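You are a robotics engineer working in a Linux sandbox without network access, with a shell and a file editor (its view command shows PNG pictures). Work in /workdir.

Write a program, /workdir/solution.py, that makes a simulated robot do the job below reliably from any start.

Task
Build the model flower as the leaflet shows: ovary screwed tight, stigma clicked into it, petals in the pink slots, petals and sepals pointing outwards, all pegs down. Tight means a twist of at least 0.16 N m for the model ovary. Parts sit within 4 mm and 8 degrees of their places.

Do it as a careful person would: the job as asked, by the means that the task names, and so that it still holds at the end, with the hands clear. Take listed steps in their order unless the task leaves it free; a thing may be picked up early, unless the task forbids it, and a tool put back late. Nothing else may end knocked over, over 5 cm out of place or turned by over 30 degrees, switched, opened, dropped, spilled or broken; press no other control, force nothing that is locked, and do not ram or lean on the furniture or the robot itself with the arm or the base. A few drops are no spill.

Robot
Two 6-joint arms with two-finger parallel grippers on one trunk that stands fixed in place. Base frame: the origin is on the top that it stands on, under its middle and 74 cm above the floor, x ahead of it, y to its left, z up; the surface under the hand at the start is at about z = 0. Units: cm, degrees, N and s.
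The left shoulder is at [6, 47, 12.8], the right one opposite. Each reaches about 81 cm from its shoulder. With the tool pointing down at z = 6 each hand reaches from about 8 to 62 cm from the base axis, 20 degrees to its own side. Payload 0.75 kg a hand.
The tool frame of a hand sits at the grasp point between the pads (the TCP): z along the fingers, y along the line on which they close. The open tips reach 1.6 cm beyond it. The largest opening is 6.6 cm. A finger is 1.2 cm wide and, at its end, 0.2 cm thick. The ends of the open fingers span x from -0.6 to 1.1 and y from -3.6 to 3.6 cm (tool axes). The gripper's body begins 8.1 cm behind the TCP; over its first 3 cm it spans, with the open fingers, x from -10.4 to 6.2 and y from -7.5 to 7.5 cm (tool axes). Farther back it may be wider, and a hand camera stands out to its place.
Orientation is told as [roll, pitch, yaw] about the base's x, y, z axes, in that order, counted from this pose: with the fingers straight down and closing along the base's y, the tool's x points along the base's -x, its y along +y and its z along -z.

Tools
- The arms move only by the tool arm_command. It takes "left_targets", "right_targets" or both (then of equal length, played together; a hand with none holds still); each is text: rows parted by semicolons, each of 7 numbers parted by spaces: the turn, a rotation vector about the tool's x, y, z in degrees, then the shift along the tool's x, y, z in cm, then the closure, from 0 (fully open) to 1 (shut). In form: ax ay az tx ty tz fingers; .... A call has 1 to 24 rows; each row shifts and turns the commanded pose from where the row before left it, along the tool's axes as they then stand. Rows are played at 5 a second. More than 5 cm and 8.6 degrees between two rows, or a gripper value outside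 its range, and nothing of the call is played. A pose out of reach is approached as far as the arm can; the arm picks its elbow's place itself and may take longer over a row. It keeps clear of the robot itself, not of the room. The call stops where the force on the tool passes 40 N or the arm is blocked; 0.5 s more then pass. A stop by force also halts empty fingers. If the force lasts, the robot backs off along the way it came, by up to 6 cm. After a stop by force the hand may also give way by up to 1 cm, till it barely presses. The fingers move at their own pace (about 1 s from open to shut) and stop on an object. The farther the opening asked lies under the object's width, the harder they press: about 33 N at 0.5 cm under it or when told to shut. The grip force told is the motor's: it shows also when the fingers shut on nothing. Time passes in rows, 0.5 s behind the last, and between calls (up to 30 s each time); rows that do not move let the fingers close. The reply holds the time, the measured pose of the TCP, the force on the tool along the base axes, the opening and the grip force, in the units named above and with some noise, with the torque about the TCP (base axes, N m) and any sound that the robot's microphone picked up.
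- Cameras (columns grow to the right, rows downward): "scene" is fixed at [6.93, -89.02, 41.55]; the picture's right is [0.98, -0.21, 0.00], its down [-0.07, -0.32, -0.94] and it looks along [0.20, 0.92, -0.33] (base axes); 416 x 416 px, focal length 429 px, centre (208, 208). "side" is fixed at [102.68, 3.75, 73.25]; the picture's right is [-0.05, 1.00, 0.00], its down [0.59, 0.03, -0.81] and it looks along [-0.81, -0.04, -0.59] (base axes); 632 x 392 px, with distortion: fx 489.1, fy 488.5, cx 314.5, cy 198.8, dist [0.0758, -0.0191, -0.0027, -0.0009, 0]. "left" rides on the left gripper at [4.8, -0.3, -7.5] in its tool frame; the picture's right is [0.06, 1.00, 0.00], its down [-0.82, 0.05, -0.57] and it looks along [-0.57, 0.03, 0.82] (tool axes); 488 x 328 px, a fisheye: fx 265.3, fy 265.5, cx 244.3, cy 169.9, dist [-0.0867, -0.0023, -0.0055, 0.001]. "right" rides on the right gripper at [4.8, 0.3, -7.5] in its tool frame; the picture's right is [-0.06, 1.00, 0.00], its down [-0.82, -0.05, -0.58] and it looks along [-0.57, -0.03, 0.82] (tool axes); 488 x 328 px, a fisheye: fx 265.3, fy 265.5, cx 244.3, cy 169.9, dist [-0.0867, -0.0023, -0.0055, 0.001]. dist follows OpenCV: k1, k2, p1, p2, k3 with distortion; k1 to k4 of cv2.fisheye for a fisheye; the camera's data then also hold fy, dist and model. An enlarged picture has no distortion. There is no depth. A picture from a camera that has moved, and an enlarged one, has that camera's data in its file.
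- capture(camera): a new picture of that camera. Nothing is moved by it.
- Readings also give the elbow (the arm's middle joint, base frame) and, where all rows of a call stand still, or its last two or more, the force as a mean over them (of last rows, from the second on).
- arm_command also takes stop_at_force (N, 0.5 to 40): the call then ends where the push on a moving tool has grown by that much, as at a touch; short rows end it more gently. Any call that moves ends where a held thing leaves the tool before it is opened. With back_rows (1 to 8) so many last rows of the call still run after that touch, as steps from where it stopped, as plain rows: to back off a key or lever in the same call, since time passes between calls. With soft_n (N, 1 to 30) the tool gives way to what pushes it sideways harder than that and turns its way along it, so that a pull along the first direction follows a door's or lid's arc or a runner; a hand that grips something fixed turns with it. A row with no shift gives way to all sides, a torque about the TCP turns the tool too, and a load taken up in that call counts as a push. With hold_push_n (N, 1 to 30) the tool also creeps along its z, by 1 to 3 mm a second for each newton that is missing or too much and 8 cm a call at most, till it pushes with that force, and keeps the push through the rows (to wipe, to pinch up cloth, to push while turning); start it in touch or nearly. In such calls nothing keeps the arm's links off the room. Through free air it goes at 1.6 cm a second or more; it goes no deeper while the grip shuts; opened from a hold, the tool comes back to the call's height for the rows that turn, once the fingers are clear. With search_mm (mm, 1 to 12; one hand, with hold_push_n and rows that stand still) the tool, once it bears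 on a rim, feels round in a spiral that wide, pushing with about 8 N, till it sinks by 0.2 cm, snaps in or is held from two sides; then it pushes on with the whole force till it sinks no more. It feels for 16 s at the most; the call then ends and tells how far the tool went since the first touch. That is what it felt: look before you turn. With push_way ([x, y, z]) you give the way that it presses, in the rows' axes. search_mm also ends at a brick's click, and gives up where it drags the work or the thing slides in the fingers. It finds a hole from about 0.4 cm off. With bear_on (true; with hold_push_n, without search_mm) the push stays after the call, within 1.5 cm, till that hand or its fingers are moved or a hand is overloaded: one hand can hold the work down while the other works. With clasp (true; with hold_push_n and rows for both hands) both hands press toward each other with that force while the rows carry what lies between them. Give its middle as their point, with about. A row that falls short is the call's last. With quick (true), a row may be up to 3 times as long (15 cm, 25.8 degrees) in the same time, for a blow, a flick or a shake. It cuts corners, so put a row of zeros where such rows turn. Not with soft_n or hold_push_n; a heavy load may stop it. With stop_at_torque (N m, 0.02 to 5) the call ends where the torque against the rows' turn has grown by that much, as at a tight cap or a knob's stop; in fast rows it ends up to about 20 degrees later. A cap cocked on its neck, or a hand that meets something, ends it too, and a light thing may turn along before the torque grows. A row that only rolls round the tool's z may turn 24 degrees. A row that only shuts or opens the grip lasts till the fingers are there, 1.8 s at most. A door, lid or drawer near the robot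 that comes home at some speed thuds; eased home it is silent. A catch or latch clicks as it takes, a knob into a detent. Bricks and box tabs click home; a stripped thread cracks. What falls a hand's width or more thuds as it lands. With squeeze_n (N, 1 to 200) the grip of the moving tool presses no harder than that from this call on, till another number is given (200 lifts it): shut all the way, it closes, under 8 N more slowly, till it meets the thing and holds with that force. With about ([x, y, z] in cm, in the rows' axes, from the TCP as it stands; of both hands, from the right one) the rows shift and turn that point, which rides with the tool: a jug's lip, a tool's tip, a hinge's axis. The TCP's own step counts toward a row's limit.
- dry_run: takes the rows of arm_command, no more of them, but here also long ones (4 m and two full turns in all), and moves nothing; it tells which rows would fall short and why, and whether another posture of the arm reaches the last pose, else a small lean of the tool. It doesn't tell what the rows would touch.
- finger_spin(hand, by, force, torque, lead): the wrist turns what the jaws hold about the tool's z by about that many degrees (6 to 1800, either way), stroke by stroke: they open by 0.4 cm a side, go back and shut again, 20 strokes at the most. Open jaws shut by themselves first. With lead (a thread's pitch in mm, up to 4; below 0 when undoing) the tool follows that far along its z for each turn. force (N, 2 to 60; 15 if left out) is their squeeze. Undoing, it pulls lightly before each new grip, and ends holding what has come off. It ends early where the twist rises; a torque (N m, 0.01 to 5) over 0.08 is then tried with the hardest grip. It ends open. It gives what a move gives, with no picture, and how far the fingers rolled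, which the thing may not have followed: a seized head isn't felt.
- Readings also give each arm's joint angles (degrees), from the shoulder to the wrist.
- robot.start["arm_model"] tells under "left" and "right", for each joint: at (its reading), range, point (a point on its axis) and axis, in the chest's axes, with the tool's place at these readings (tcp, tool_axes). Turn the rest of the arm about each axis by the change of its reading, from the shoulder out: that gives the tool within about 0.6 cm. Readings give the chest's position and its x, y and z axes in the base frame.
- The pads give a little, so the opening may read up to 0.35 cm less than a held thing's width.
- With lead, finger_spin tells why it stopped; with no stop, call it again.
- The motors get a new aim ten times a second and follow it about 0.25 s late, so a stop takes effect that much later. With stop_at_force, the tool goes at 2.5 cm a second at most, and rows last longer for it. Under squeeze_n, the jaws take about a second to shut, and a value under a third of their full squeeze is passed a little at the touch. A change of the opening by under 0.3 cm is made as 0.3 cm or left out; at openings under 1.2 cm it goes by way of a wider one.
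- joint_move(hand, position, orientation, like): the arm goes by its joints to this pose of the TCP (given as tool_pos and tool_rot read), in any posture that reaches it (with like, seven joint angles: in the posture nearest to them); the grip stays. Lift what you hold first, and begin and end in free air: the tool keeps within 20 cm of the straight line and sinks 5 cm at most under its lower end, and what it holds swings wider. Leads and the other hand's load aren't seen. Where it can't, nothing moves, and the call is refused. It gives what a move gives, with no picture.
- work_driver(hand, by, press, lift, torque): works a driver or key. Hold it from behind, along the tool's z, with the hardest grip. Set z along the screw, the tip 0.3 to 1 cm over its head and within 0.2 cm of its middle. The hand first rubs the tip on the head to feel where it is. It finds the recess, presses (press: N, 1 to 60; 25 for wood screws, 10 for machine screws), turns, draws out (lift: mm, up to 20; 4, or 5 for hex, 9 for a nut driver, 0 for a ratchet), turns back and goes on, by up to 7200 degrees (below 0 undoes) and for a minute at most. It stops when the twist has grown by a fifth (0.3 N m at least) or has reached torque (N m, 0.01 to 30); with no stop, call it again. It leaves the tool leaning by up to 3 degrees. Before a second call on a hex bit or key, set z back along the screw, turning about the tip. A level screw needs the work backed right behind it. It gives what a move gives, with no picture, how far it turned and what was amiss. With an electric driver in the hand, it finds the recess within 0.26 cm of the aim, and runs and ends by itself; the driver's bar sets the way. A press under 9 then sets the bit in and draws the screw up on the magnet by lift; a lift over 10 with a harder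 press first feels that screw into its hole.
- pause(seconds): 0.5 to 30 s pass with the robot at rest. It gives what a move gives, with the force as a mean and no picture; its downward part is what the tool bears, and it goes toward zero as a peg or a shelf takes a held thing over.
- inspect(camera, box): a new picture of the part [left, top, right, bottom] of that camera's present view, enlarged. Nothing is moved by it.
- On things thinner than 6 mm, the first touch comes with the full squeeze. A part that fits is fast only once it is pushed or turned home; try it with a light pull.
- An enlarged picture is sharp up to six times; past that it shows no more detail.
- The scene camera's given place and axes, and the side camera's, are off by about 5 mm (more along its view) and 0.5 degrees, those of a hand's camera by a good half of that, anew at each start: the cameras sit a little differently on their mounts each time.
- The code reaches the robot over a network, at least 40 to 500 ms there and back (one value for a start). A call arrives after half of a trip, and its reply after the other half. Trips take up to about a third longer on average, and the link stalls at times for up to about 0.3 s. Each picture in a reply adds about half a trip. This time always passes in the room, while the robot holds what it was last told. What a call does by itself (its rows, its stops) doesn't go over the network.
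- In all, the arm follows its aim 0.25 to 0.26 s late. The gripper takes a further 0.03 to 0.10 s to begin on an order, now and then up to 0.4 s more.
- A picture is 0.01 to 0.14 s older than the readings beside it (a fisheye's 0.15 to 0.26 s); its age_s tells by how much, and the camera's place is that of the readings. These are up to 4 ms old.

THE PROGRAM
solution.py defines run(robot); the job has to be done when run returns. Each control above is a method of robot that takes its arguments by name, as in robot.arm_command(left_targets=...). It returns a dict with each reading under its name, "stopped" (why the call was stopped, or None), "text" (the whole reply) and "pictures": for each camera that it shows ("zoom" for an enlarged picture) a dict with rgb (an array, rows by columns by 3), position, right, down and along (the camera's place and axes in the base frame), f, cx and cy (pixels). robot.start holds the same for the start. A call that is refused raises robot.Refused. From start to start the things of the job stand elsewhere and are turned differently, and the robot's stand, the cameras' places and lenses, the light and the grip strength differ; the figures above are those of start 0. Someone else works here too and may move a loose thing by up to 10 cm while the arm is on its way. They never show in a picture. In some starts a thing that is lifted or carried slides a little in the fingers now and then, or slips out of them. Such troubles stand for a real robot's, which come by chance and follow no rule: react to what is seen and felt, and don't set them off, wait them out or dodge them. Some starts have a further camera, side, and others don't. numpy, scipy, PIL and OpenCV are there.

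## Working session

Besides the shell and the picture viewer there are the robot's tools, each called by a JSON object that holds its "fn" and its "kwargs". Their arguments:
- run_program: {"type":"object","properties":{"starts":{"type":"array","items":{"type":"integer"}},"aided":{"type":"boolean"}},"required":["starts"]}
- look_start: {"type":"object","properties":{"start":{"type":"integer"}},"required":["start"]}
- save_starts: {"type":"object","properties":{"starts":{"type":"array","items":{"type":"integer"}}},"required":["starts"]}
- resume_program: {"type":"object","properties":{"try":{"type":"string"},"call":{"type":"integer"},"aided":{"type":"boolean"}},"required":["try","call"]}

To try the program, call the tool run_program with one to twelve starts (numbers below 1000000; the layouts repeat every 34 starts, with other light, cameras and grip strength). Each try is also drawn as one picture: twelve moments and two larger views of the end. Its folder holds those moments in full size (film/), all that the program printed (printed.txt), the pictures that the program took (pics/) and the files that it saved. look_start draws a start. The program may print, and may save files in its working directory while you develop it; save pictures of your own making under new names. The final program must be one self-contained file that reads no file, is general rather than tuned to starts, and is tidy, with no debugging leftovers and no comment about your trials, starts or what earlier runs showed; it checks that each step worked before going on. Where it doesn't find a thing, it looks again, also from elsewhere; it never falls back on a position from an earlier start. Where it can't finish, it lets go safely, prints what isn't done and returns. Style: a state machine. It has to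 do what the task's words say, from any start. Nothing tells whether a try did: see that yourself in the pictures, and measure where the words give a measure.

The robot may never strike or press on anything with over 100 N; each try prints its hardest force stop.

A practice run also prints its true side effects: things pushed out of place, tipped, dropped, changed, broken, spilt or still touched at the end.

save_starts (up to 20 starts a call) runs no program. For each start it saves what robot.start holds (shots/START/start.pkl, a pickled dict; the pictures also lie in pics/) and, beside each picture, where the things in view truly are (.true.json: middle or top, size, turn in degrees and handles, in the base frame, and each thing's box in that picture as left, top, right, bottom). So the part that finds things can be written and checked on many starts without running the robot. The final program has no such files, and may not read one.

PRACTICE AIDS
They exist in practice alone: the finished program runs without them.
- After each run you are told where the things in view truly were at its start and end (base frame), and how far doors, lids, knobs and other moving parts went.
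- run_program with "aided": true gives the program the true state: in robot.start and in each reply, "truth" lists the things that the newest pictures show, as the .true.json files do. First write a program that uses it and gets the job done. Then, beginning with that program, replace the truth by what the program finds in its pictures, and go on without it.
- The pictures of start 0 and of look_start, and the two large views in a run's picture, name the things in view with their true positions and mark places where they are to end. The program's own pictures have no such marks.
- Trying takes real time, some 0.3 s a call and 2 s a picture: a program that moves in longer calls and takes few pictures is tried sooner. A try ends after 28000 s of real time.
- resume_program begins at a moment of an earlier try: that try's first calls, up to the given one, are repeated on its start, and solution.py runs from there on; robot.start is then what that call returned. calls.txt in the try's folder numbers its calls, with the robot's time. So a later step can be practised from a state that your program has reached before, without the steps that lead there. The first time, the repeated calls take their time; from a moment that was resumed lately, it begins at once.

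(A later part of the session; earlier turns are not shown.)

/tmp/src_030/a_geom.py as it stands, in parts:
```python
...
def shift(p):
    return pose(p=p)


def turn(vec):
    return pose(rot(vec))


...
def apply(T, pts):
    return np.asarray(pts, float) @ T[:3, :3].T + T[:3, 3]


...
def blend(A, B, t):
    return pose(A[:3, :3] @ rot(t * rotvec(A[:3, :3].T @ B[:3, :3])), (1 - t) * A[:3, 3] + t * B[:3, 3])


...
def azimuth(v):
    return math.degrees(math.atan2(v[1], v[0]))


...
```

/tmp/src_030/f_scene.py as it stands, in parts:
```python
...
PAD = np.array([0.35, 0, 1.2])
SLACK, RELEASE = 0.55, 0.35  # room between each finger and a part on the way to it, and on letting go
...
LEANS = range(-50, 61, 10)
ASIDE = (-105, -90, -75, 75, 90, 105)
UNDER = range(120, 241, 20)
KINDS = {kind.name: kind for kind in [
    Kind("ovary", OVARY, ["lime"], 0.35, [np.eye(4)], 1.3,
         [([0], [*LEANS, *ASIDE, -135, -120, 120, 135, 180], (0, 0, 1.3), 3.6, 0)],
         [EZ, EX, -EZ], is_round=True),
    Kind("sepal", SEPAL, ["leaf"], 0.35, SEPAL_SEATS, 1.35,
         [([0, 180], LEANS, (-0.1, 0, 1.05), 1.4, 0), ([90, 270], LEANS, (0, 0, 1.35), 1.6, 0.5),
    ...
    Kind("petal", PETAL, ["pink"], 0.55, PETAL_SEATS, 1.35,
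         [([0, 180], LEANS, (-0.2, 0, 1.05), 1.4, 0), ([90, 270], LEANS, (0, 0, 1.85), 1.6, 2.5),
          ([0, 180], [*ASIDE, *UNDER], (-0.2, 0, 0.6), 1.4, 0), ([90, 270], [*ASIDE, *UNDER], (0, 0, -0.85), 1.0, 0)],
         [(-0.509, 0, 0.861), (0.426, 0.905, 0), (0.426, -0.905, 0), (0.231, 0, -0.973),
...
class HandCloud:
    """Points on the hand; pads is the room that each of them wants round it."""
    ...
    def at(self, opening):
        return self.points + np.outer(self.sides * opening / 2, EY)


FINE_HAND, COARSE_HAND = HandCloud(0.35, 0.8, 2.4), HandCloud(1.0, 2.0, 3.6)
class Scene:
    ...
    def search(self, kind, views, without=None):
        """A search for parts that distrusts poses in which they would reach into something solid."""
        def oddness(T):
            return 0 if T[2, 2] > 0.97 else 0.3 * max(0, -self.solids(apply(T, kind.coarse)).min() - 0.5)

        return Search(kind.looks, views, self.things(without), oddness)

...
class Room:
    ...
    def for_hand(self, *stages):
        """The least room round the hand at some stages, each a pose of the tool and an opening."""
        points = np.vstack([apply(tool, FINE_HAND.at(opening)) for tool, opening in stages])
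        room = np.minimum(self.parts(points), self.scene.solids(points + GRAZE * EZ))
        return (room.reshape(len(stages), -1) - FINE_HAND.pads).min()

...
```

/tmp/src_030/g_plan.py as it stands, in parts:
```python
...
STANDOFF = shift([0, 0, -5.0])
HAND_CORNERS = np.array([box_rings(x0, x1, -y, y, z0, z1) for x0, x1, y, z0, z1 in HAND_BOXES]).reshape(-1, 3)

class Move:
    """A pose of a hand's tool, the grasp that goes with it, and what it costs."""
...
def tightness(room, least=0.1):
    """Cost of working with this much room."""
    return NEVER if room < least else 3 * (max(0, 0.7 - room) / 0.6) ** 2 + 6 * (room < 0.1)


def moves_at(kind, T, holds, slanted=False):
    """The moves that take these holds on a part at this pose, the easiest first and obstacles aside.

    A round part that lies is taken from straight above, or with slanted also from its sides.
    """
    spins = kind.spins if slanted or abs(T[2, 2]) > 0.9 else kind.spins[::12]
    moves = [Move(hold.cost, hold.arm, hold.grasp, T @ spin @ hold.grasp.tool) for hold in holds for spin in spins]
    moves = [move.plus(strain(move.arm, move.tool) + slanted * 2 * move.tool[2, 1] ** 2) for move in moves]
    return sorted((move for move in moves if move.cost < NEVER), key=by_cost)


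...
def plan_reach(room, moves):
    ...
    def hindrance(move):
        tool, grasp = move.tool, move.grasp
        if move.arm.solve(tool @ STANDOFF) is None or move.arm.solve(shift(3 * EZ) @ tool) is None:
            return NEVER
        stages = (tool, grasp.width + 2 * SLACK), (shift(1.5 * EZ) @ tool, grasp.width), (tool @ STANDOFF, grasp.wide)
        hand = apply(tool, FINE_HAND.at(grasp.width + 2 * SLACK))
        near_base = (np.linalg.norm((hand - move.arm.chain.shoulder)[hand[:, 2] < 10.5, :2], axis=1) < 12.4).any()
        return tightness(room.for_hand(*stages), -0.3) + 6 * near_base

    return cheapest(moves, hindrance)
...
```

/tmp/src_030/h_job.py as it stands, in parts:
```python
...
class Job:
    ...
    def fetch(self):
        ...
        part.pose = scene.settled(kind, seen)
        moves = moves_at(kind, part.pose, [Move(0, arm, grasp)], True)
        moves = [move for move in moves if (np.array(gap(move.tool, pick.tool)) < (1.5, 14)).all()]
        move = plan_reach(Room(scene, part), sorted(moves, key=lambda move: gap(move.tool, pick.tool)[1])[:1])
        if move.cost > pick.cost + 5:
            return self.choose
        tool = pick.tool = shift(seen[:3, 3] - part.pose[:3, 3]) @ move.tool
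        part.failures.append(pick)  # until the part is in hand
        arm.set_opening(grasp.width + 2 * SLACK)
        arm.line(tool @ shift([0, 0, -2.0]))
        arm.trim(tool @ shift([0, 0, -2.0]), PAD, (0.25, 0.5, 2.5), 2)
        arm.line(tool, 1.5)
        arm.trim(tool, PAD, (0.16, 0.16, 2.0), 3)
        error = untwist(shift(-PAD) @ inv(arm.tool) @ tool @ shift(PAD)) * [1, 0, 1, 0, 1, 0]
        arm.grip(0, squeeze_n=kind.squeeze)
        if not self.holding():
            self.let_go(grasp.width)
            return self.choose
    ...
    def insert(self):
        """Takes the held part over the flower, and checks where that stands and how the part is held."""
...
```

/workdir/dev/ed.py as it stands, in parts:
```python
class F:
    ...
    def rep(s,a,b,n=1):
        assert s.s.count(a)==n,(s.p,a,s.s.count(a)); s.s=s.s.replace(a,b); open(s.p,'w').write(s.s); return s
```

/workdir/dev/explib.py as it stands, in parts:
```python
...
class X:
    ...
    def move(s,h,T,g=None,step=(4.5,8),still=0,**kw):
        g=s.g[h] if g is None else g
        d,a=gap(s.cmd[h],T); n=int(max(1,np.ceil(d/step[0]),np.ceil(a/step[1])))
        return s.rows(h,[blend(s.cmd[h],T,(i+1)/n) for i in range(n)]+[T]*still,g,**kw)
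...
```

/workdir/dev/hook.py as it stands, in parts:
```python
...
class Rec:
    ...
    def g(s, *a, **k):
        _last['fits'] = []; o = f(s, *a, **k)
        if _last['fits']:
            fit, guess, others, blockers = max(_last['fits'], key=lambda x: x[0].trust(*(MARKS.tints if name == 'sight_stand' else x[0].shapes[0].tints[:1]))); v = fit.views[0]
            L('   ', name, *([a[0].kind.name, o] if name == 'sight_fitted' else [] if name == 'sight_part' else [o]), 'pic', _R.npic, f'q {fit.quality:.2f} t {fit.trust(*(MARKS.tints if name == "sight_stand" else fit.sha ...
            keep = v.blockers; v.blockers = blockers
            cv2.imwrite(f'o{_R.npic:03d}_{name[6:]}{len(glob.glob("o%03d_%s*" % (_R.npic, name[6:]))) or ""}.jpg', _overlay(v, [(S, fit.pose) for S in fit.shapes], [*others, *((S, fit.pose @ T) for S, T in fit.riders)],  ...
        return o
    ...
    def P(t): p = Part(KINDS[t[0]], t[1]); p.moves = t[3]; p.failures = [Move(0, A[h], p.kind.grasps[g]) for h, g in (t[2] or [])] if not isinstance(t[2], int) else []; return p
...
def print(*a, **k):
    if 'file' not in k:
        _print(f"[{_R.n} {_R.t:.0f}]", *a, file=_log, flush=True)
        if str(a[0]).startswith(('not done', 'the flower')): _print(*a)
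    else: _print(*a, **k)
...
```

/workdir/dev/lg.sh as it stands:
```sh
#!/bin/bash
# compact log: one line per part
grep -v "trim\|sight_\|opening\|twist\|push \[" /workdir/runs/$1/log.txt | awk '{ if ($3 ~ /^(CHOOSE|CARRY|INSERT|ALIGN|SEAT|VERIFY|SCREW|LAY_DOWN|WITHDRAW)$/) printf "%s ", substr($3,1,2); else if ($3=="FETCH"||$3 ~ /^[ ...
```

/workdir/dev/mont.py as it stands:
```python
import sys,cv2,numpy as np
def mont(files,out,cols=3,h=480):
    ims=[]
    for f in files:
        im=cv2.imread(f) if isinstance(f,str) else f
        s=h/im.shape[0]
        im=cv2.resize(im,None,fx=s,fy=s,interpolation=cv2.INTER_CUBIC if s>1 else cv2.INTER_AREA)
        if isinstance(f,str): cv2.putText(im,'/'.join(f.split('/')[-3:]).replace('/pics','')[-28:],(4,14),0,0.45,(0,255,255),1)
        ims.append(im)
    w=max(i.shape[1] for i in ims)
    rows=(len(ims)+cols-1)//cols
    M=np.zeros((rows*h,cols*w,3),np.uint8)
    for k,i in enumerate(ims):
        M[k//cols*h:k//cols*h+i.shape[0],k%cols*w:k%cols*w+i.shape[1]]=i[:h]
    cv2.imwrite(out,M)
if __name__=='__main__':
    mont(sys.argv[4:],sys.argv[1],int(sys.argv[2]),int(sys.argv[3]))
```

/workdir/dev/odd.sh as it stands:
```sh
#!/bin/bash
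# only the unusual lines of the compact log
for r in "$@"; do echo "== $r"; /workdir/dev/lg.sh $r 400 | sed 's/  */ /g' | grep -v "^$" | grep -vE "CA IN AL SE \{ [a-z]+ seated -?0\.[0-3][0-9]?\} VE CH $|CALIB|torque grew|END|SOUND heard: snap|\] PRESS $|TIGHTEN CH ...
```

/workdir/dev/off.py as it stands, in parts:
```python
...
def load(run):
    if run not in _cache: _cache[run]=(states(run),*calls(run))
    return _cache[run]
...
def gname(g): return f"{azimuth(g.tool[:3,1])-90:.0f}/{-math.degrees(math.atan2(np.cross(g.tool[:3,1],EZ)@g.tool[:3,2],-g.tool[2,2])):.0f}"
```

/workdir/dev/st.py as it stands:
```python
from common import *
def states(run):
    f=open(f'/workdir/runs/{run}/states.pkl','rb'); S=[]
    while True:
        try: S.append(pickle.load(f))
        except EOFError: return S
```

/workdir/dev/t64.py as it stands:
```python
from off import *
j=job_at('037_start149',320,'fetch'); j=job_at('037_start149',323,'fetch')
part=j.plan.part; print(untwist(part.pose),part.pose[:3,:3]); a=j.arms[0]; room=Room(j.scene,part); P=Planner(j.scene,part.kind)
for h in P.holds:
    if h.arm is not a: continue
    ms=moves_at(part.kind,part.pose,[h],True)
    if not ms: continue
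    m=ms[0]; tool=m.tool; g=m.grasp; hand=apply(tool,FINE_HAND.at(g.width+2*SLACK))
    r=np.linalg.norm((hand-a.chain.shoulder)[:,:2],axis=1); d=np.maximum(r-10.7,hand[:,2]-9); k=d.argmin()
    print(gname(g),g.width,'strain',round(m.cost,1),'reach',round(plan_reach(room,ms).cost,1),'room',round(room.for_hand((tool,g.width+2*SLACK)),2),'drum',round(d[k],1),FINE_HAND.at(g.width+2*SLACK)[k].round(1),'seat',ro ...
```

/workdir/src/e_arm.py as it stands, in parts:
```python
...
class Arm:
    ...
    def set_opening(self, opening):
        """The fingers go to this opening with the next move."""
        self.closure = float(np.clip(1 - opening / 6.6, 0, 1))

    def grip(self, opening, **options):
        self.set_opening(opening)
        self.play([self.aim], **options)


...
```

{"fn": "run_program", "kwargs": {"starts": [149]}}

```text
start 149: the program ran to its end; ended at 84 s after 686 calls; force stops 0; side effects: none; picture: runs/038_start149/film.png
truly, at the start (base frame, cm): flower model stand middle [28.1, 1.9, 6.3], turned -150.0 degrees; model petal middle [22.2, 45.8, 1.4], turned -150.0 degrees; model sepal middle [21.1, -16.5, 2.0], turned -90.0 degrees; model stamen middle [36.5, -16.5, 4.8], turned -90.0 degrees; model petal middle [24.2, 32.7, 2.8], turned -90.0 degrees; model sepal middle [21.1, -21.5, 2.0], turned -90.0 degrees; model stamen middle [36.5, -21.5, 4.8], turned -90.0 degrees; model petal middle [24.2, 24.1, 2.8], turned -90.0 degrees; model sepal middle [4.4, -21.6, 0.9], turned 0.0 degrees; model stamen middle [36.5, -26.5, 4.8], turned -90.0 degrees; model petal middle [35.2, 41.3, 2.8], turned -90.0 degrees; model sepal middle [21.1, -31.5, 2.0], turned -90.0 degrees; model stamen middle [36.5, -31.5, 4.8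], turned -90.0 degrees; model petal middle [35.2, 32.7, 2.8], turned -90.0 degrees; model sepal middle [21.1, -36.5, 2.0], turned -90.0 degrees; model stamen middle [36.5, -36.5, 4.8], turned -90.0 degrees
truly, at the end (base frame, cm): flower model stand middle [28.1, 1.9, 6.3], turned -150.0 degrees; model petal middle [22.2, 45.8, 1.4], turned -150.0 degrees; model sepal middle [21.1, -16.5, 2.0], turned -90.0 degrees; model stamen middle [36.5, -16.5, 4.8], turned -90.0 degrees; model petal middle [24.2, 32.7, 2.8], turned -90.0 degrees; model sepal middle [21.1, -21.5, 2.0], turned -90.0 degrees; model stamen middle [36.5, -21.5, 4.8], turned -90.0 degrees; model petal middle [24.2, 24.1, 2.8], turned -90.0 degrees; model sepal middle [4.4, -21.6, 0.9], turned 0.0 degrees; model stamen middle [36.5, -26.5, 4.8], turned -90.0 degrees; model petal middle [35.2, 41.3, 2.8], turned -90.0 degrees; model sepal middle [21.1, -31.5, 2.0], turned -90.0 degrees; model stamen middle [36.5, -31.5, 4.8], turned -90.0 degrees; model petal middle [35.2, 32.7, 2.8], turned -90.0 degrees; model sepal middle [21.1, -36.5, 2.0], turned -90.0 degrees; model stamen middle [36.5, -36.5, 4.8], turned -90.0 degrees
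```

```bash
cd /workdir/dev; cat > t66.py <<'E'
from common import *
import re
np.set_printoptions(precision=2)
st,out=pickle.load(open('/workdir/runs/038_start149/dry.pkl','rb')); print(out[0][-1][:500])
HC=HandCloud(.25,.35,.8); R=collections.defaultdict(list)
for hand,actual,told,A,B,o in out:
    m=re.search(r"row 7: the arm would meet the robot's body; short by ([\d.]+) cm and ([\d.]+)",o)
    ok=m and 'row 6' not in o and 'row 5' not in o and float(m[2])<.5
    R[hand,actual,told].append(blend(B,A,float(m[1])/16) if ok else None)
for k in range(0,40,4): print([None if v[k] is None else round(np.linalg.norm(v[k][:2,3]-[6,47]),2) for key,v in R.items() if key[0]=='left'])
pickle.dump(dict(R),open('selfcol2.pkl','wb'))
for hand,side in(('left',1),('right',-1)):
    rows=[]
    for T in R[hand,2.0,2.0]:
        if T is None: continue
        H=HC.at(2.0); P=apply(T,H)-[6,47*side,0]; r=np.hypot(*P[:,:2].T)-10.7; z=P[:,2]-9
        d=np.hypot(np.maximum(r,0),np.maximum(z,0))+np.minimum(np.maximum(r,z),0); k=d.argmin(); rows.append([d[k],*H[k],P[k,2],azimuth(P[k,:2])*-side])
    rows=np.array(rows); print(hand,len(rows),np.percentile(rows[:,0],[0,5,25,50,75,95,100]))
    for a in range(-20,120,10):
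        m=(rows[:,5]>=a)&(rows[:,5]<a+10)&(rows[:,3]>-7)
        if m.sum()>3: print('  az',a,m.sum(),np.percentile(rows[m,0],[5,50,95]))
    for z in range(0,10):
        m=(rows[:,4]>=z)&(rows[:,4]<z+1)&(rows[:,3]>-7)
        if m.sum()>3: print('  z',z,m.sum(),np.percentile(rows[m,0],[5,50,95]))
E
python3 t66.py
```

```text
left hand would fall short: row 7 (row 7: the arm would meet the robot's body; short by 7.3 cm and 0.0 degrees; no clear posture reaches the last pose from here)
[np.float64(16.29), np.float64(16.29), np.float64(15.59)]
[np.float64(16.39), np.float64(16.39), np.float64(13.99)]
[np.float64(22.39), np.float64(22.39), np.float64(22.39)]
[np.float64(15.2), np.float64(15.2), np.float64(13.5)]
[np.float64(15.79), np.float64(15.79), np.float64(13.49)]
[np.float64(16.4), np.float64(16.4), np.float64(14.4)]
[np.float64(16.8), np.float64(16.8), np.float64(15.7)]
[np.float64(17.09), np.float64(17.09), np.float64(14.89)]
[np.float64(16.2), np.float64(16.2), np.float64(15.5)]
[np.float64(17.89), np.float64(17.89), np.float64(17.89)]
left 297 [-2.1  -1.01 -0.24  0.22  0.62  1.02  1.28]
  az -20 4 [0.68 0.84 1.02]
  az -10 10 [0.02 0.32 0.75]
  az 0 17 [-0.17  0.15  0.38]
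  az 10 10 [0.34 0.59 0.73]
  az 20 11 [0.6  0.92 1.08]
  az 30 13 [0.66 0.97 1.23]
  az 40 13 [0.66 0.96 1.12]
  az 50 15 [0.14 0.47 0.97]
  az 60 14 [0.01 0.32 0.54]
  az 70 16 [-0.64 -0.17  0.44]
  az 80 9 [-0.19  0.06  0.46]
  az 90 9 [0.37 0.53 0.67]
  az 100 6 [0.13 0.86 0.93]
  z 0 4 [-0.    0.56  0.99]
  z 1 5 [0.32 0.54 0.9 ]
  z 2 13 [-0.66  0.59  1.  ]
  z 3 9 [0.11 0.91 1.16]
  z 6 13 [-0.12  0.51  1.15]
  z 7 18 [-0.28  0.54  1.09]
  z 8 53 [-0.29  0.42  0.97]
  z 9 36 [0.09 0.55 0.97]
right 291 [-2.19 -1.18 -0.18  0.23  0.65  0.97  1.29]
  az -20 12 [0.51 0.72 0.86]
  az -10 11 [0.02 0.31 0.68]
  az 0 19 [-0.08  0.09  0.41]
  az 10 8 [0.29 0.73 0.88]
  az 20 12 [0.6  0.91 1.18]
  az 30 9 [0.61 0.93 1.07]
  az 40 17 [0.53 0.83 1.23]
  az 50 12 [0.31 0.65 1.02]
  az 60 11 [-0.44  0.15  0.46]
  az 70 17 [-0.63 -0.15  0.06]
  az 80 9 [-0.27  0.02  0.26]
  az 90 8 [0.25 0.52 0.76]
  az 100 5 [0.61 0.7  0.91]
  z 0 6 [-0.36  0.59  0.81]
  z 1 6 [-0.26  0.65  0.9 ]
  z 2 6 [0.18 0.65 1.  ]
  z 3 6 [0.22 0.92 1.24]
  z 6 13 [-0.52  0.35  1.24]
  z 7 27 [-0.25  0.2   1.07]
  z 8 58 [-0.19  0.56  0.96]
  z 9 26 [0.07 0.57 0.92]
```

```bash
cd /workdir; cat dev/t54.py; cat dev/t55.py; cat dev/t19.py; cd dev; python3 - <<'E'
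from off import *
for k in KINDS.values(): print(k.name,len(k.grasps),[gname(g)+f':{g.width}' for g in k.grasps])
E
```

```text
"""pick coverage: parts moved by up to 10 cm or dropped on the way"""
from t19 import *
def one(seed):
    rng=np.random.default_rng(seed); k=sorted(SC)[seed%len(SC)]; sc=make(k); names=list(KINDS); name=rng.choice(names,p=[.12,.26,.26,.1,.26]); K=KINDS[name]
    for n in names[:names.index(name)]:
        for p,seat in zip([p for p in sc.loose if p.kind.name==n],KINDS[n].seats): sc.loose.remove(p); sc.fitted.append(Part(KINDS[n],seat))
    own=[p for p in sc.loose if p.kind is K]; part=own[rng.integers(len(own))]; sc.loose.remove(part); dropped=rng.random()<.6
    for p,i in zip([p for p in own if p is not part],rng.permutation(len(K.seats))): sc.loose.remove(p); sc.fitted.append(Part(K,K.seats[i]))
    room=Room(sc)
    for _ in range(300):
        c=part.centre*[1,1,0]
        if dropped: c=c+(sc.stand[:3,3]*[1,1,0]-c)*rng.random()+rng.normal(0,3,3)*[1,1,0]
        else: c=c+rng.uniform(3,10)*heading(rng.uniform(0,360))
        up=K.rests[rng.integers(min(4,len(K.rests)))] if dropped else K.rests[0 if name!='ovary' else 1]
        T=lying(K,Looks.turns([up],[rng.uniform(0,360)])[0],c)
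        for z in (0,BOARD_LEVEL,2.2):
            P=apply(shift(z*EZ)@T,K.cloud)
            if room.around(P).min()>-.05 and (z==0 or sc.solids(P.mean(0,keepdims=True)*[1,1,0]+(z-.3)*EZ)[0]<0): break
        else: continue
        break
    else: return None
    part.pose=shift(z*EZ)@T; sc.loose.append(part); line=[]; c0=part.centre.round(0); u0=part.pose[2,:3].round(1); P0=part.pose
    for it in range(5):
        pl=Planner(sc,K).choose()
        if pl is None: line.append('NONE'); break
        line.append(round(pl.cost))
        if pl.spot is None: break
        part.pose=pl.spot; tilts=[angle_between(pl.spot[2,:3],u) for u in K.rests]
        if min(tilts)>3 and not K.is_round:
            line.append(f't{tilts[0]:.0f}'); i=0 if tilts[0]<55 else int(np.argmin(tilts)); part.pose=lying(K,Looks.turns([K.rests[i]],[azimuth(pl.spot[:3,0])])[0],part.centre*[1,1,0])
    else: line.append('LOOP')
    return seed,k,name,'drop' if dropped else 'move',c0,u0,round(np.linalg.norm((c0-sc.stand[:3,3])[:2])),line,sc,P0
if __name__=='__main__':
    a,b=int(sys.argv[1]),int(sys.argv[2]); R=[r for r in Pool(2).imap(one,range(a,b)) if r]
    bad=[r for r in R if r[7][-1] in('NONE','LOOP')]
    print(len(R),collections.Counter((r[3],r[2]) for r in R)); print('bad',len(bad))
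    for r in bad: 
        if r[6]>7: print(*r[:8])
    print([(r[0],str(r[2])[:3],*r[7]) for r in R if r[7][-1] not in('NONE','LOOP') and 't' in str(r[7])])
from t54 import *
import common
for seed in map(int,sys.argv[1:]):
    r=one(seed); sc,P0=r[8:]; K=KINDS[r[2]]; part=[p for p in sc.loose if p.kind is K][0]; part.pose=P0
    pl=Planner(sc,K); picks=pl.picks(part); print(*r[:8],'yaw',round(azimuth(P0[:3,2 if K.is_round else 0])),'gap to solids',sc.solids(apply(P0,K.cloud)+[0,0,1.2]).min().round(1),'picks',[f"{p.arm.hand[0]}{gname(p.grasp)}:{p.cost:.0f}" for p in picks[:8]])
    if not picks:
        room=Room(sc,part); o=[]
        for h in pl.holds:
            for m in moves_at(K,P0,[h],True): 
                t,g=m.tool,m.grasp; o.append((round(room.for_hand((t,g.width+2*SLACK)),2),round(room.for_hand((t@STANDOFF,g.wide)),2),m.arm.solve(t@STANDOFF) is not None,h.arm.hand[0]+gname(g)))
        print('    ',len(o),[(float(a),float(b),c,d) for a,b,c,d in sorted(o,reverse=True)[:3]])
    else: print('    prospects',[len(x) for x in pl.prospects()],'bare',[[int(on_bare_table(K,lying(K,Looks.turns([up],[0])[0]),p.grasp)<NEVER) for up in K.rests[:5]] for p in picks[:5]])
from common import *
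from multiprocessing import Pool
SC=pickle.load(open('dev/scenes2.pkl','rb'))
def gname(g): return f"{azimuth(g.tool[:3,1])-90:.0f}/{-math.degrees(math.atan2(np.cross(g.tool[:3,1],EZ)@g.tool[:3,2],-g.tool[2,2])):.0f}"
def make(k):
    P,L,boards,loose,st=SC[k]
    arms=[Arm(Still(st),h) for h in HANDS]; sc=Scene(arms); sc.stand,sc.leaflet,sc.boards=P,L,boards
    sc.loose=[Part(KINDS[n],sc.settled(KINDS[n],T)) for n,T in loose]; return sc
def dry(k):
    sc=make(k); t0=time.time(); out=f"{k} {[round(np.linalg.norm((sc.stand[:3,3]-a.chain.shoulder)[:2])) for a in sc.arms]}"
    for K in KINDS.values():
        line=[]
        if only and K.name not in only:
            for p,seat in zip([p for p in sc.loose if p.kind is K],K.seats): sc.loose.remove(p); sc.fitted.append(Part(K,seat))
            continue
        for it in range(14):
            if not any(p.kind is K for p in sc.loose): break
            pl=Planner(sc,K).choose()
            if pl is None:
                line.append('NONE'+str([(p.centre.round(0),p.pose[2,:3].round(1)) for p in sc.loose if p.kind is K]).replace('array',''))
                for p,seat in zip([p for p in sc.loose if p.kind is K],sc.free_seats(K)): sc.loose.remove(p); sc.fitted.append(Part(K,seat))
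                break
            if pl.cost>lim or pl.spot is not None: line.append(f"{pl.pick.arm.hand[0]}{gname(pl.pick.grasp)}:{pl.cost:.1f}{'' if pl.spot is None else 'R'}")
            if pl.spot is None: sc.loose.remove(pl.part); sc.fitted.append(Part(K,pl.seat))
            else: pl.part.pose=pl.spot
        if line: out+=' | '+K.name[:3]+' '+' '.join(line)
    return out+f' ({time.time()-t0:.0f}s)'
only=[a for a in sys.argv[1:] if a in KINDS]; lim=0 if len(only)==1 else 2.5
if __name__=='__main__':
    for o in Pool(2).imap(dry,[int(a) for a in sys.argv[1:] if a.isdigit()] or sorted(SC)): print(o,flush=True)
ovary 23 ['0/50:3.6', '0/40:3.6', '0/30:3.6', '0/20:3.6', '0/10:3.6', '0/-0:3.6', '0/-10:3.6', '0/-20:3.6', '0/-30:3.6', '0/-40:3.6', '0/-50:3.6', '0/-60:3.6', '0/105:3.6', '0/90:3.6', '0/75:3.6', '0/-75:3.6', '0/-90:3.6', '0/-105:3.6', '0/135:3.6', '0/120:3.6', '0/-120:3.6', '0/-135:3.6', '0/-180:3.6']
sepal 85 ['0/50:1.4', '0/40:1.4', '0/30:1.4', '0/20:1.4', '0/10:1.4', '0/-0:1.4', '0/-10:1.4', '0/-20:1.4', '0/-30:1.4', '0/-40:1.4', '0/-50:1.4', '0/-60:1.4', '-180/50:1.4', '-180/40:1.4', '-180/30:1.4', '-180/20:1.4', '-180/10:1.4', '-180/-0:1.4', '-180/-10:1.4', '-180/-20:1.4', '-180/-30:1.4', '-180/-40:1.4', '-180/-50:1.4', '-180/-60:1.4', '90/50:1.6', '90/40:1.6', '90/30:1.6', '90/20:1.6', '90/10:1.6', '90/-0:1.6', '90/-10:1.6', '90/-20:1.6', '90/-30:1.6', '90/-40:1.6', '90/-50:1.6', '90/-60:1.6', '-90/50:1.6', '-90/40:1.6', '-90/30:1.6', '-90/20:1.6', '-90/10:1.6', '-90/-0:1.6', '-90/-10:1.6', '-90/-20:1.6', '-90/-30:1.6', '-90/-40:1.6', '-90/-50:1.6', '-90/-60:1.6', '0/-75:1.4', '0/-90:1.4', '0/-105:1.4', '0/-120:1.4', '0/-140:1.4', '0/-160:1.4', '0/-180:1.4', '0/160:1.4', '-180/105:1.4', '-180/90:1.4', '-180/75:1.4', '-180/-180:1.4', '-180/160:1.4', '-180/140:1.4',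 '-180/120:1.4', '90/105:1.0', '90/90:1.0', '90/-105:1.0', '90/-120:1.0', '90/-140:1.0', '90/-160:1.0', '90/-180:1.0', '90/160:1.0', '90/140:1.0', '90/120:1.0', '-90/105:1.0', '-90/90:1.0', '-90/-105:1.0', '-90/-120:1.0', '-90/-140:1.0', '-90/-160:1.0', '-90/-180:1.0', '-90/160:1.0', '-90/140:1.0', '-90/120:1.0', '90/-75:1.6', '-90/-75:1.6']
petal 56 ['0/10:1.4', '0/-0:1.4', '0/-10:1.4', '0/-20:1.4', '0/-30:1.4', '0/-40:1.4', '0/-50:1.4', '0/-60:1.4', '-180/50:1.4', '-180/40:1.4', '-180/30:1.4', '-180/20:1.4', '-180/10:1.4', '-180/-0:1.4', '-180/-10:1.4', '-180/-20:1.4', '-180/-30:1.4', '0/-75:1.4', '0/-90:1.4', '0/-105:1.4', '0/-120:1.4', '0/-140:1.4', '0/-160:1.4', '0/-180:1.4', '0/160:1.4', '0/140:1.4', '0/120:1.4', '-180/105:1.4', '-180/90:1.4', '-180/75:1.4', '-180/-140:1.4', '-180/-160:1.4', '-180/-180:1.4', '-180/160:1.4', '-180/140:1.4', '-180/120:1.4', '90/105:1.0', '90/90:1.0', '90/-105:1.0', '90/-120:1.0', '90/-140:1.0', '90/-160:1.0', '90/-180:1.0', '90/160:1.0', '90/140:1.0', '90/120:1.0', '-90/105:1.0', '-90/90:1.0', '-90/-105:1.0', '-90/-120:1.0', '-90/-140:1.0', '-90/-160:1.0', '-90/-180:1.0', '-90/160:1.0', '-90/140:1.0', '-90/120:1.0']
stigma 24 ['0/50:1.82', '0/40:1.82', '0/30:1.82', '0/20:1.82', '0/10:1.82', '0/-0:1.82', '0/-10:1.82', '0/-20:1.82', '0/-30:1.82', '0/-40:1.82', '0/-50:1.82', '0/-60:1.82', '0/105:1.82', '0/90:1.82', '0/75:1.82', '0/-75:1.82', '0/-90:1.82', '0/-105:1.82', '0/105:0.86', '0/90:0.86', '0/75:0.86', '0/-75:0.86', '0/-90:0.86', '0/-105:0.86']
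stamen 30 ['0/50:1.3', '0/40:1.3', '0/30:1.3', '0/20:1.3', '0/10:1.3', '0/-0:1.3', '0/-10:1.3', '0/-20:1.3', '0/-30:1.3', '0/-40:1.3', '0/-50:1.3', '0/-60:1.3', '0/105:1.3', '0/90:1.3', '0/75:1.3', '0/-75:1.3', '0/-90:1.3', '0/-105:1.3', '0/105:0.6', '0/90:0.6', '0/75:0.6', '0/-75:0.6', '0/-90:0.6', '0/-105:0.6', '0/105:0.6', '0/90:0.6', '0/75:0.6', '0/-75:0.6', '0/-90:0.6', '0/-105:0.6']
```

```bash
cd /workdir; OMP_NUM_THREADS=1 python3 dev/t54.py 0 150 > /tmp/cov_old.txt 2>&1; cat > /tmp/p.py <<'E'
import sys; sys.path.insert(0,'dev')
from ed import F
f=F('src/f_scene.py')
f.rep('''         [([0, 180], LEANS, (-0.2, 0, 1.05), 1.4, 0), ([90, 270], LEANS, (0, 0, 1.85), 1.6, 2.5),
          ([0, 180], [*ASIDE, *UNDER], (-0.2, 0, 0.6), 1.4, 0), ([90, 270], [*ASIDE, *UNDER], (0, 0, -0.85), 1.0, 0)],''','''         [([0, 180], LEANS, (-0.2, 0, 1.05), 1.4, 0),
          ([0, 180], [*ASIDE, *UNDER], (-0.2, 0, 0.6), 1.4, 0), ([90, 270], [*ASIDE, *UNDER], (0, 0, -0.85), 1.0, 0)],''')
f=F('src/g_plan.py')
f.rep('''HAND_CORNERS =''','''# Rolls of the hand round a part that lies loose, and their costs; the part rolls into line as the fingers shut.
ROLLS = [(shift(PAD) @ turn([angle, 0, 0]) @ shift(-PAD), (angle != 0) + (angle / 10) ** 2)
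         for angle in (0, 8, -8, 16, -16, 24, -24)]
HAND_CORNERS =''')
f.rep('''    A round part that lies is taken from straight above, or with slanted also from its sides.
    """
    spins = kind.spins if slanted or abs(T[2, 2]) > 0.9 else kind.spins[::12]
    moves = [Move(hold.cost, hold.arm, hold.grasp, T @ spin @ hold.grasp.tool) for hold in holds for spin in spins]
''','''    With slanted, a part that lies may also be taken from a little to its side.
    """
    spins = kind.spins if slanted or abs(T[2, 2]) > 0.9 else kind.spins[::12]
    rolls = ROLLS if slanted and T[2, 2] < 0.97 and not kind.is_round else ROLLS[:1]
    moves = [Move(hold.cost + cost, hold.arm, hold.grasp, T @ spin @ hold.grasp.tool @ roll)
             for hold in holds for spin in spins for roll, cost in rolls]
''')
f.rep('''        hand = apply(tool, FINE_HAND.at(grasp.width + 2 * SLACK))
        near_base = (np.linalg.norm((hand - move.arm.chain.shoulder)[hand[:, 2] < 10.5, :2], axis=1) < 12.4).any()
        return tightness(room.for_hand(*stages), -0.3) + 6 * near_base
''','''        hand = np.vstack([apply(T, FINE_HAND.at(opening)) for T, opening in stages])
        from_base = np.linalg.norm((hand - move.arm.chain.shoulder)[:, :2], axis=1)
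        intrusion = np.minimum(12.4 - from_base, 10.3 - hand[:, 2]).max()  # the arm keeps well clear of its own base
        return tightness(room.for_hand(*stages), -0.3) + 10 * max(0, intrusion)
''')
f=F('src/h_job.py')
f.rep('''        arm.set_opening(grasp.width + 2 * SLACK)
''','''        arm.grip(grasp.width + 2 * SLACK)
''')
E
python3 /tmp/p.py; cd dev; python3 t64.py | tail -20; cd ..; OMP_NUM_THREADS=1 python3 dev/t54.py 0 150 > /tmp/cov_new.txt 2>&1; for f in old new; do sed 's/np.str_//g' /tmp/cov_$f.txt | tail -n +2 | cut -c1-600; done
```

```text
 [-0.822  0.489 -0.293]
 [-0.295  0.074  0.953]]
0/10 1.4 strain 0.4 reach 3.9 room 0.06 drum 0.3 [ 2.7 -3.9 -5.3] seat 0.1
0/-0 1.4 strain 0.5 reach 6.2 room -0.28 drum -0.2 [ 2.5 -3.9 -5. ] seat 0.0
0/-10 1.4 strain 0.8 reach 7.1 room -0.98 drum -0.5 [ 2.  -3.9 -4.2] seat 0.1
0/-20 1.4 strain 1.3 reach 8.1 room -1.78 drum -0.7 [ 2.  -3.9 -4.2] seat 0.2
0/-30 1.4 strain 1.8 reach 9.8 room -1.91 drum -1.1 [ 2.5 -3.9 -5. ] seat 1.9
0/-40 1.4 strain 2.2 reach 10.5 room -2.02 drum -1.1 [ 2.7 -3.9 -5.3] seat 3.5
0/-50 1.4 strain 2.5 reach 10.3 room -2.06 drum -1.1 [ 1.2 -3.8 -6.2] seat 1000.0
0/-60 1.4 strain 2.6 reach 10.9 room -2.64 drum -1.9 [ 2.9 -6.3 -8.1] seat 1000.0
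-180/50 1.4 strain 2.4 reach 10.8 room -2.06 drum -1.1 [-0.4  3.8 -5.9] seat 1000.0
-180/40 1.4 strain 2.2 reach 10.3 room -2.04 drum -1.1 [-1.4  3.9 -5.6] seat 1000.0
-180/30 1.4 strain 1.9 reach 10.6 room -1.91 drum -1.1 [-2.5  3.9 -4.9] seat 1000.0
-180/20 1.4 strain 1.4 reach 10.0 room -2.02 drum -1.0 [-2.4  3.9 -4.2] seat 4.0
-180/10 1.4 strain 0.9 reach 8.2 room -1.33 drum -0.8 [-2.4  3.9 -4.2] seat 0.6
-180/-0 1.4 strain 0.6 reach 7.2 room -0.71 drum -0.5 [-2.4  3.9 -4.2] seat 0.3
-180/-10 1.4 strain 0.4 reach 6.0 room -0.3 drum -0.1 [-2.4  3.9 -4.2] seat 0.2
-180/-20 1.4 strain 0.7 reach 4.2 room 0.21 drum 0.4 [-2.4  3.9 -4.2] seat 0.3
-180/-30 1.4 strain 1.2 reach 2.7 room 0.78 drum 1.0 [-2.4  3.9 -4.2] seat 1000.0
0/-75 1.4 strain 3.2 reach 32.8 room -2.89 drum -2.0 [ 2.9 -6.3 -8.1] seat 1000.0
bad 23
18 18 petal drop [33. 17.  4.] [ 0.4 -0.9  0. ] 19 ['NONE']
26 26 petal drop [31. 21.  4.] [0.4 0.9 0. ] 20 ['NONE']
53 19 ovary move [43.  1.  2.] [1. 0. 0.] 10 ['NONE']
58 24 sepal drop [ 28. -31.   5.] [1. 0. 0.] 32 [19, 19, 19, 19, 19, 'LOOP']
60 26 sepal drop [22. -9.  3.] [1. 0. 0.] 12 ['NONE']
70 2 petal drop [36. 20.  4.] [ 0.4 -0.9  0. ] 21 ['NONE']
95 27 petal drop [32.  7.  3.] [0.4 0.9 0. ] 9 ['NONE']
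100 32 stamen drop [ 40. -18.   1.] [ 1.  0. -0.] 11 ['NONE']
114 12 stigma drop [ 35. -15.   1.] [ 1. -0. -0.] 16 ['NONE']
122 20 stamen drop [ 36. -11.   1.] [ 1.  0. -0.] 10 ['NONE']
128 26 stigma drop [30. -8.  1.] [ 1.  0. -0.] 11 ['NONE']
134 32 stamen drop [ 37. -18.   1.] [ 1.  0. -0.] 10 ['NONE']
[(0, 'pet', 26, 't71', 25, 't49', 0), (1, 'pet', 24, 't49', 0), (6, 'pet', 24, 't41', 0), (16, 'pet', 41, 't56', 1), (39, 'pet', 26, 't82', 1), (48, 'pet', 24, 't56', 1), (92, 'pet', 24, 't56', 1), (99, 'pet', 24, 't56', 1), (105, 'pet', 24, 't67', 0), (130, 'pet', 26, 't82', 2), (136, 'sep', 21, 't26', 0), (139, 'pet', 26, 't82', 1)]
bad 16
53 19 ovary move [43.  1.  2.] [1. 0. 0.] 10 ['NONE']
60 26 sepal drop [22. -9.  3.] [1. 0. 0.] 12 ['NONE']
95 27 petal drop [32.  7.  3.] [0.4 0.9 0. ] 9 ['NONE']
100 32 stamen drop [ 40. -18.   1.] [ 1.  0. -0.] 11 ['NONE']
114 12 stigma drop [ 35. -15.   1.] [ 1. -0. -0.] 16 ['NONE']
122 20 stamen drop [ 36. -11.   1.] [ 1.  0. -0.] 10 ['NONE']
128 26 stigma drop [30. -8.  1.] [ 1.  0. -0.] 11 ['NONE']
134 32 stamen drop [ 37. -18.   1.] [ 1.  0. -0.] 10 ['NONE']
[(0, 'pet', 26, 't71', 25, 't49', 0), (1, 'pet', 24, 't49', 0), (6, 'pet', 24, 't41', 0), (16, 'pet', 30, 't56', 1), (18, 'pet', 26, 't41', 1), (19, 'pet', 34, 't56', 2), (26, 'pet', 53, 't127', 24, 't56', 1), (39, 'pet', 26, 't82', 1), (48, 'pet', 24, 't56', 1), (70, 'pet', 30, 't53', 0), (92, 'pet', 24, 't56', 1), (99, 'pet', 24, 't56', 1), (105, 'pet', 24, 't67', 0), (130, 'pet', 26, 't82', 2), (136, 'sep', 21, 't26', 0), (139, 'pet', 26, 't82', 1)]
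```

```bash
cd /workdir
dev/odd.sh $(cd runs; ls -d 037_* | grep -v 149) | grep -v "FINISH\|\] SURVEY.*missing {} boards 2 leaflet True\|ovary seated 0.[3-5]\|INSPECT.*fitted" | cut -c1-200
```

```text
== 037_start1019
[51 83] FETCH ovary [44.4 21.6 4. ] [ 1. 0. -0.] left 0/90 6.93 RELAY CA LA CH 
[152 278] FETCH sepal [ 16.5 -24.3 1. ] [-0.3 -0. 1. ] right 0/30 0.97 CA IN AL SE { sepal seated 1.34} WI IN AL SE { sepal seated 0.07} VE CH 
[343 552] FETCH stigma [ 13.8 -32.1 0.8] [1. 0. 0.] right 0/105 10.68 RELAY CA LA 
[352 570] SOUND heard: thud 
[352 570] STOPPED stopped in row 14 (right hand): the held thing left the tool; the commanded pose is now the measured one { interrupted: stopped in row 14 (right hand): the held thing left the tool; 
[352 570] RECOVER CA 
[354 573] LOST { lost a stigma} 
[428 683] FETCH stamen [ 42.5 -13.7 4.8] [ 0. -0. 1.] right 0/20 0.34 CA IN AL SE { stamen seated 1.25} WI IN AL SE { stamen seated 0.06} VE CH 
[506 797] FETCH stamen [ 42.7 -18.6 4.8] [0. 0. 1.] right 0/50 11.55 RELAY CA LA CH 
== 037_start128
[51 83] FETCH ovary [40.8 16.3 2.6] [ 1. 0. -0.1] left 0/90 6.95 RELAY CH 
[54 102] FETCH ovary [41.1 16.2 1.8] [ 1. 0. -0.] left 0/75 8.03 RELAY CA LA CH 
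[164 285] FETCH sepal [ 10.4 -33.8 1. ] [-0.3 -0. 1. ] right 0/40 3.89 CH 
[204 342] FETCH sepal [ 21.4 -39.2 1.9] [ 0.2 -1. 0. ] right -90/90 13.04 RELAY CA LA CH 
[216 363] FETCH sepal [ 8. -22.7 1.6] [ 0.3 -1. -0. ] left -90/50 7.26 CA IN { cpu 6.74} AL SE { sepal seated 0.0} VE CH 
[348 569] FETCH stigma [ 31.3 -23.8 3.7] [0. 0. 1.] right 0/10 0.08 CA IN AL SE { stigma seated 1.39} WI IN AL SE { stigma seated 0.39} VE CH 
== 037_start129
[244 352] FETCH petal [26.5 29.1 2.8] [-0.1 0. 1. ] left 0/20 0.84 CA IN AL WI IN IN 
[260 373] GIVE_BACK LA CH 
[376 513] FETCH stigma [ 36.4 -30.3 3.7] [-0. 0. 1.] right 0/20 0.34 CA IN AL SE { stigma seated 0.8} WI IN AL SE { stigma seated 0.66} VE CH 
[446 598] FETCH stamen [ 43.2 -34.9 4.8] [0. 0. 1.] right 0/20 2.62 CA IN AL SE { stamen seated 1.35} WI IN AL SE { stamen seated 0.11} VE CH 
[471 634] FETCH stamen [ 42.7 -24.9 4.8] [ 0. -0. 1.] right 0/20 1.58 CA IN AL SE { stamen seated 0.67} VE CH 
[513 686] FETCH stamen [ 43.4 -39.9 4.8] [0. 0. 1.] right 0/10 0.08 CA IN AL SE { stamen seated 0.61} VE CH 
== 037_start131
[51 73] FETCH ovary [43.2 18.1 3.6] [ 1. 0. -0.] left 0/90 6.87 RELAY CA LA CH 
== 037_start132
[324 456] FETCH stigma [ 36.6 -30.9 3.7] [0. 0. 1.] right 0/10 0.08 CA IN AL SE { stigma seated 0.5} VE CH 
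== 037_start134
[236 360] FETCH petal [38.7 35.3 1.5] [-0.3 -0. 1. ] left 0/40 6.21 CA IN AL SE { petal seated 1.48} WI IN AL SE { petal seated 0.21} VE CH 
[267 400] FETCH petal [25. 28.2 2.8] [-0. 0. 1.] left 0/40 6.35 CA IN AL WI IN 
[280 418] GIVE_BACK LA CH 
== 037_start2027
[189 300] FETCH sepal [ 22.6 -44. 2. ] [ 0.2 -0.2 1. ] right 90/10 0.66 CH 
[256 389] FETCH petal [25.1 40.5 1.4] [-0.3 -0. 1. ] left 0/10 0.1 CA IN AL SE { petal seated 0.42} VE CH 
[440 628] FETCH stamen [ 41.5 -36.7 4.8] [0. 0. 1.] right 0/0 0.01 CA IN AL SE { stamen seated 1.33} WI IN AL SE { stamen seated 0.01} VE CH 
== 037_start2049
[51 88] FETCH ovary [44.5 16.8 2.1] [ 1. 0. -0.1] left 0/90 8.17 RELAY CH 
[54 107] FETCH ovary [44.7 17. 1.6] [ 0.9 0. -0.4] left 0/105 16.95 RELAY CA LA CH 
[355 599] FETCH stigma [ 7.4 -28.1 0.8] [1. 0. 0.] right 0/105 7.82 RELAY CA LA CH 
[408 685] FETCH stamen [ 41.9 -21.3 4.8] [ 0. -0. 1.] right 0/10 0.9 CA IN AL SE { stamen seated 0.54} VE CH 
[451 751] FETCH stamen [ 41.9 -26.3 4.8] [0. 0. 1.] right 0/0 0.02 CA IN AL SE { stamen seated 0.45} VE CH 
== 037_start2057
[51 80] FETCH ovary [43. 17.4 3.9] [ 1. 0. -0.] left 0/50 4.12 CH 
[54 98] FETCH ovary [43.2 17.4 3.6] [ 1. 0. -0.1] left 0/75 7.13 RELAY CA LA CH 
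== 037_start2062
[144 227] FETCH sepal [ 12.9 -22. 1.1] [-0.3 0. 1. ] right 0/20 0.57 CA IN AL SE { sepal seated 1.15} WI IN AL SE { sepal seated 0.6} VE CH 
[170 260] FETCH sepal [ 9.5 -30.2 0.8] [-0.3 0. 0.9] right 0/30 0.57 
[235 339] FETCH sepal [ 21.6 -38.8 1.9] [ 0.1 -0. 1. ] right -90/10 0.77 CA IN AL SE { sepal seated 1.09} WI IN AL SE { sepal seated -0.01} VE CH 
[433 554] FETCH stigma [ 32. -26.2 3.7] [0. 0. 1.] right 0/20 0.34 CA IN AL SE { stigma seated 1.26} WI IN AL SE { stigma seated 0.33} VE CH 
[516 651] FETCH stamen [ 38.5 -26.4 4.8] [-0. -0. 1.] right 0/20 1.5 CA IN AL SE { stamen seated 0.56} VE CH 
== 037_start2071
[51 74] FETCH ovary [34.4 6.6 2. ] [ 1. 0. -0.] left 0/50 3.4 CH 
[54 94] FETCH ovary [34.5 6.6 1.6] [ 1. 0. -0.1] left 0/90 9.35 RELAY CA LA CH 
[168 270] FETCH sepal [ 12.1 -33.8 0.9] [-0.3 0. 0.9] right -90/10 1.27 CH 
[288 416] FETCH petal [26.9 25.2 2.8] [-0.1 0. 1. ] left 0/20 0.35 CA IN AL SE { petal seated 1.35} WI IN AL SE { petal seated 0.24} VE CH 
[351 496] FETCH stigma [ 19.2 -38.2 0.8] [1. 0. 0.] right 0/105 13.48 RELAY CA LA CH 
```

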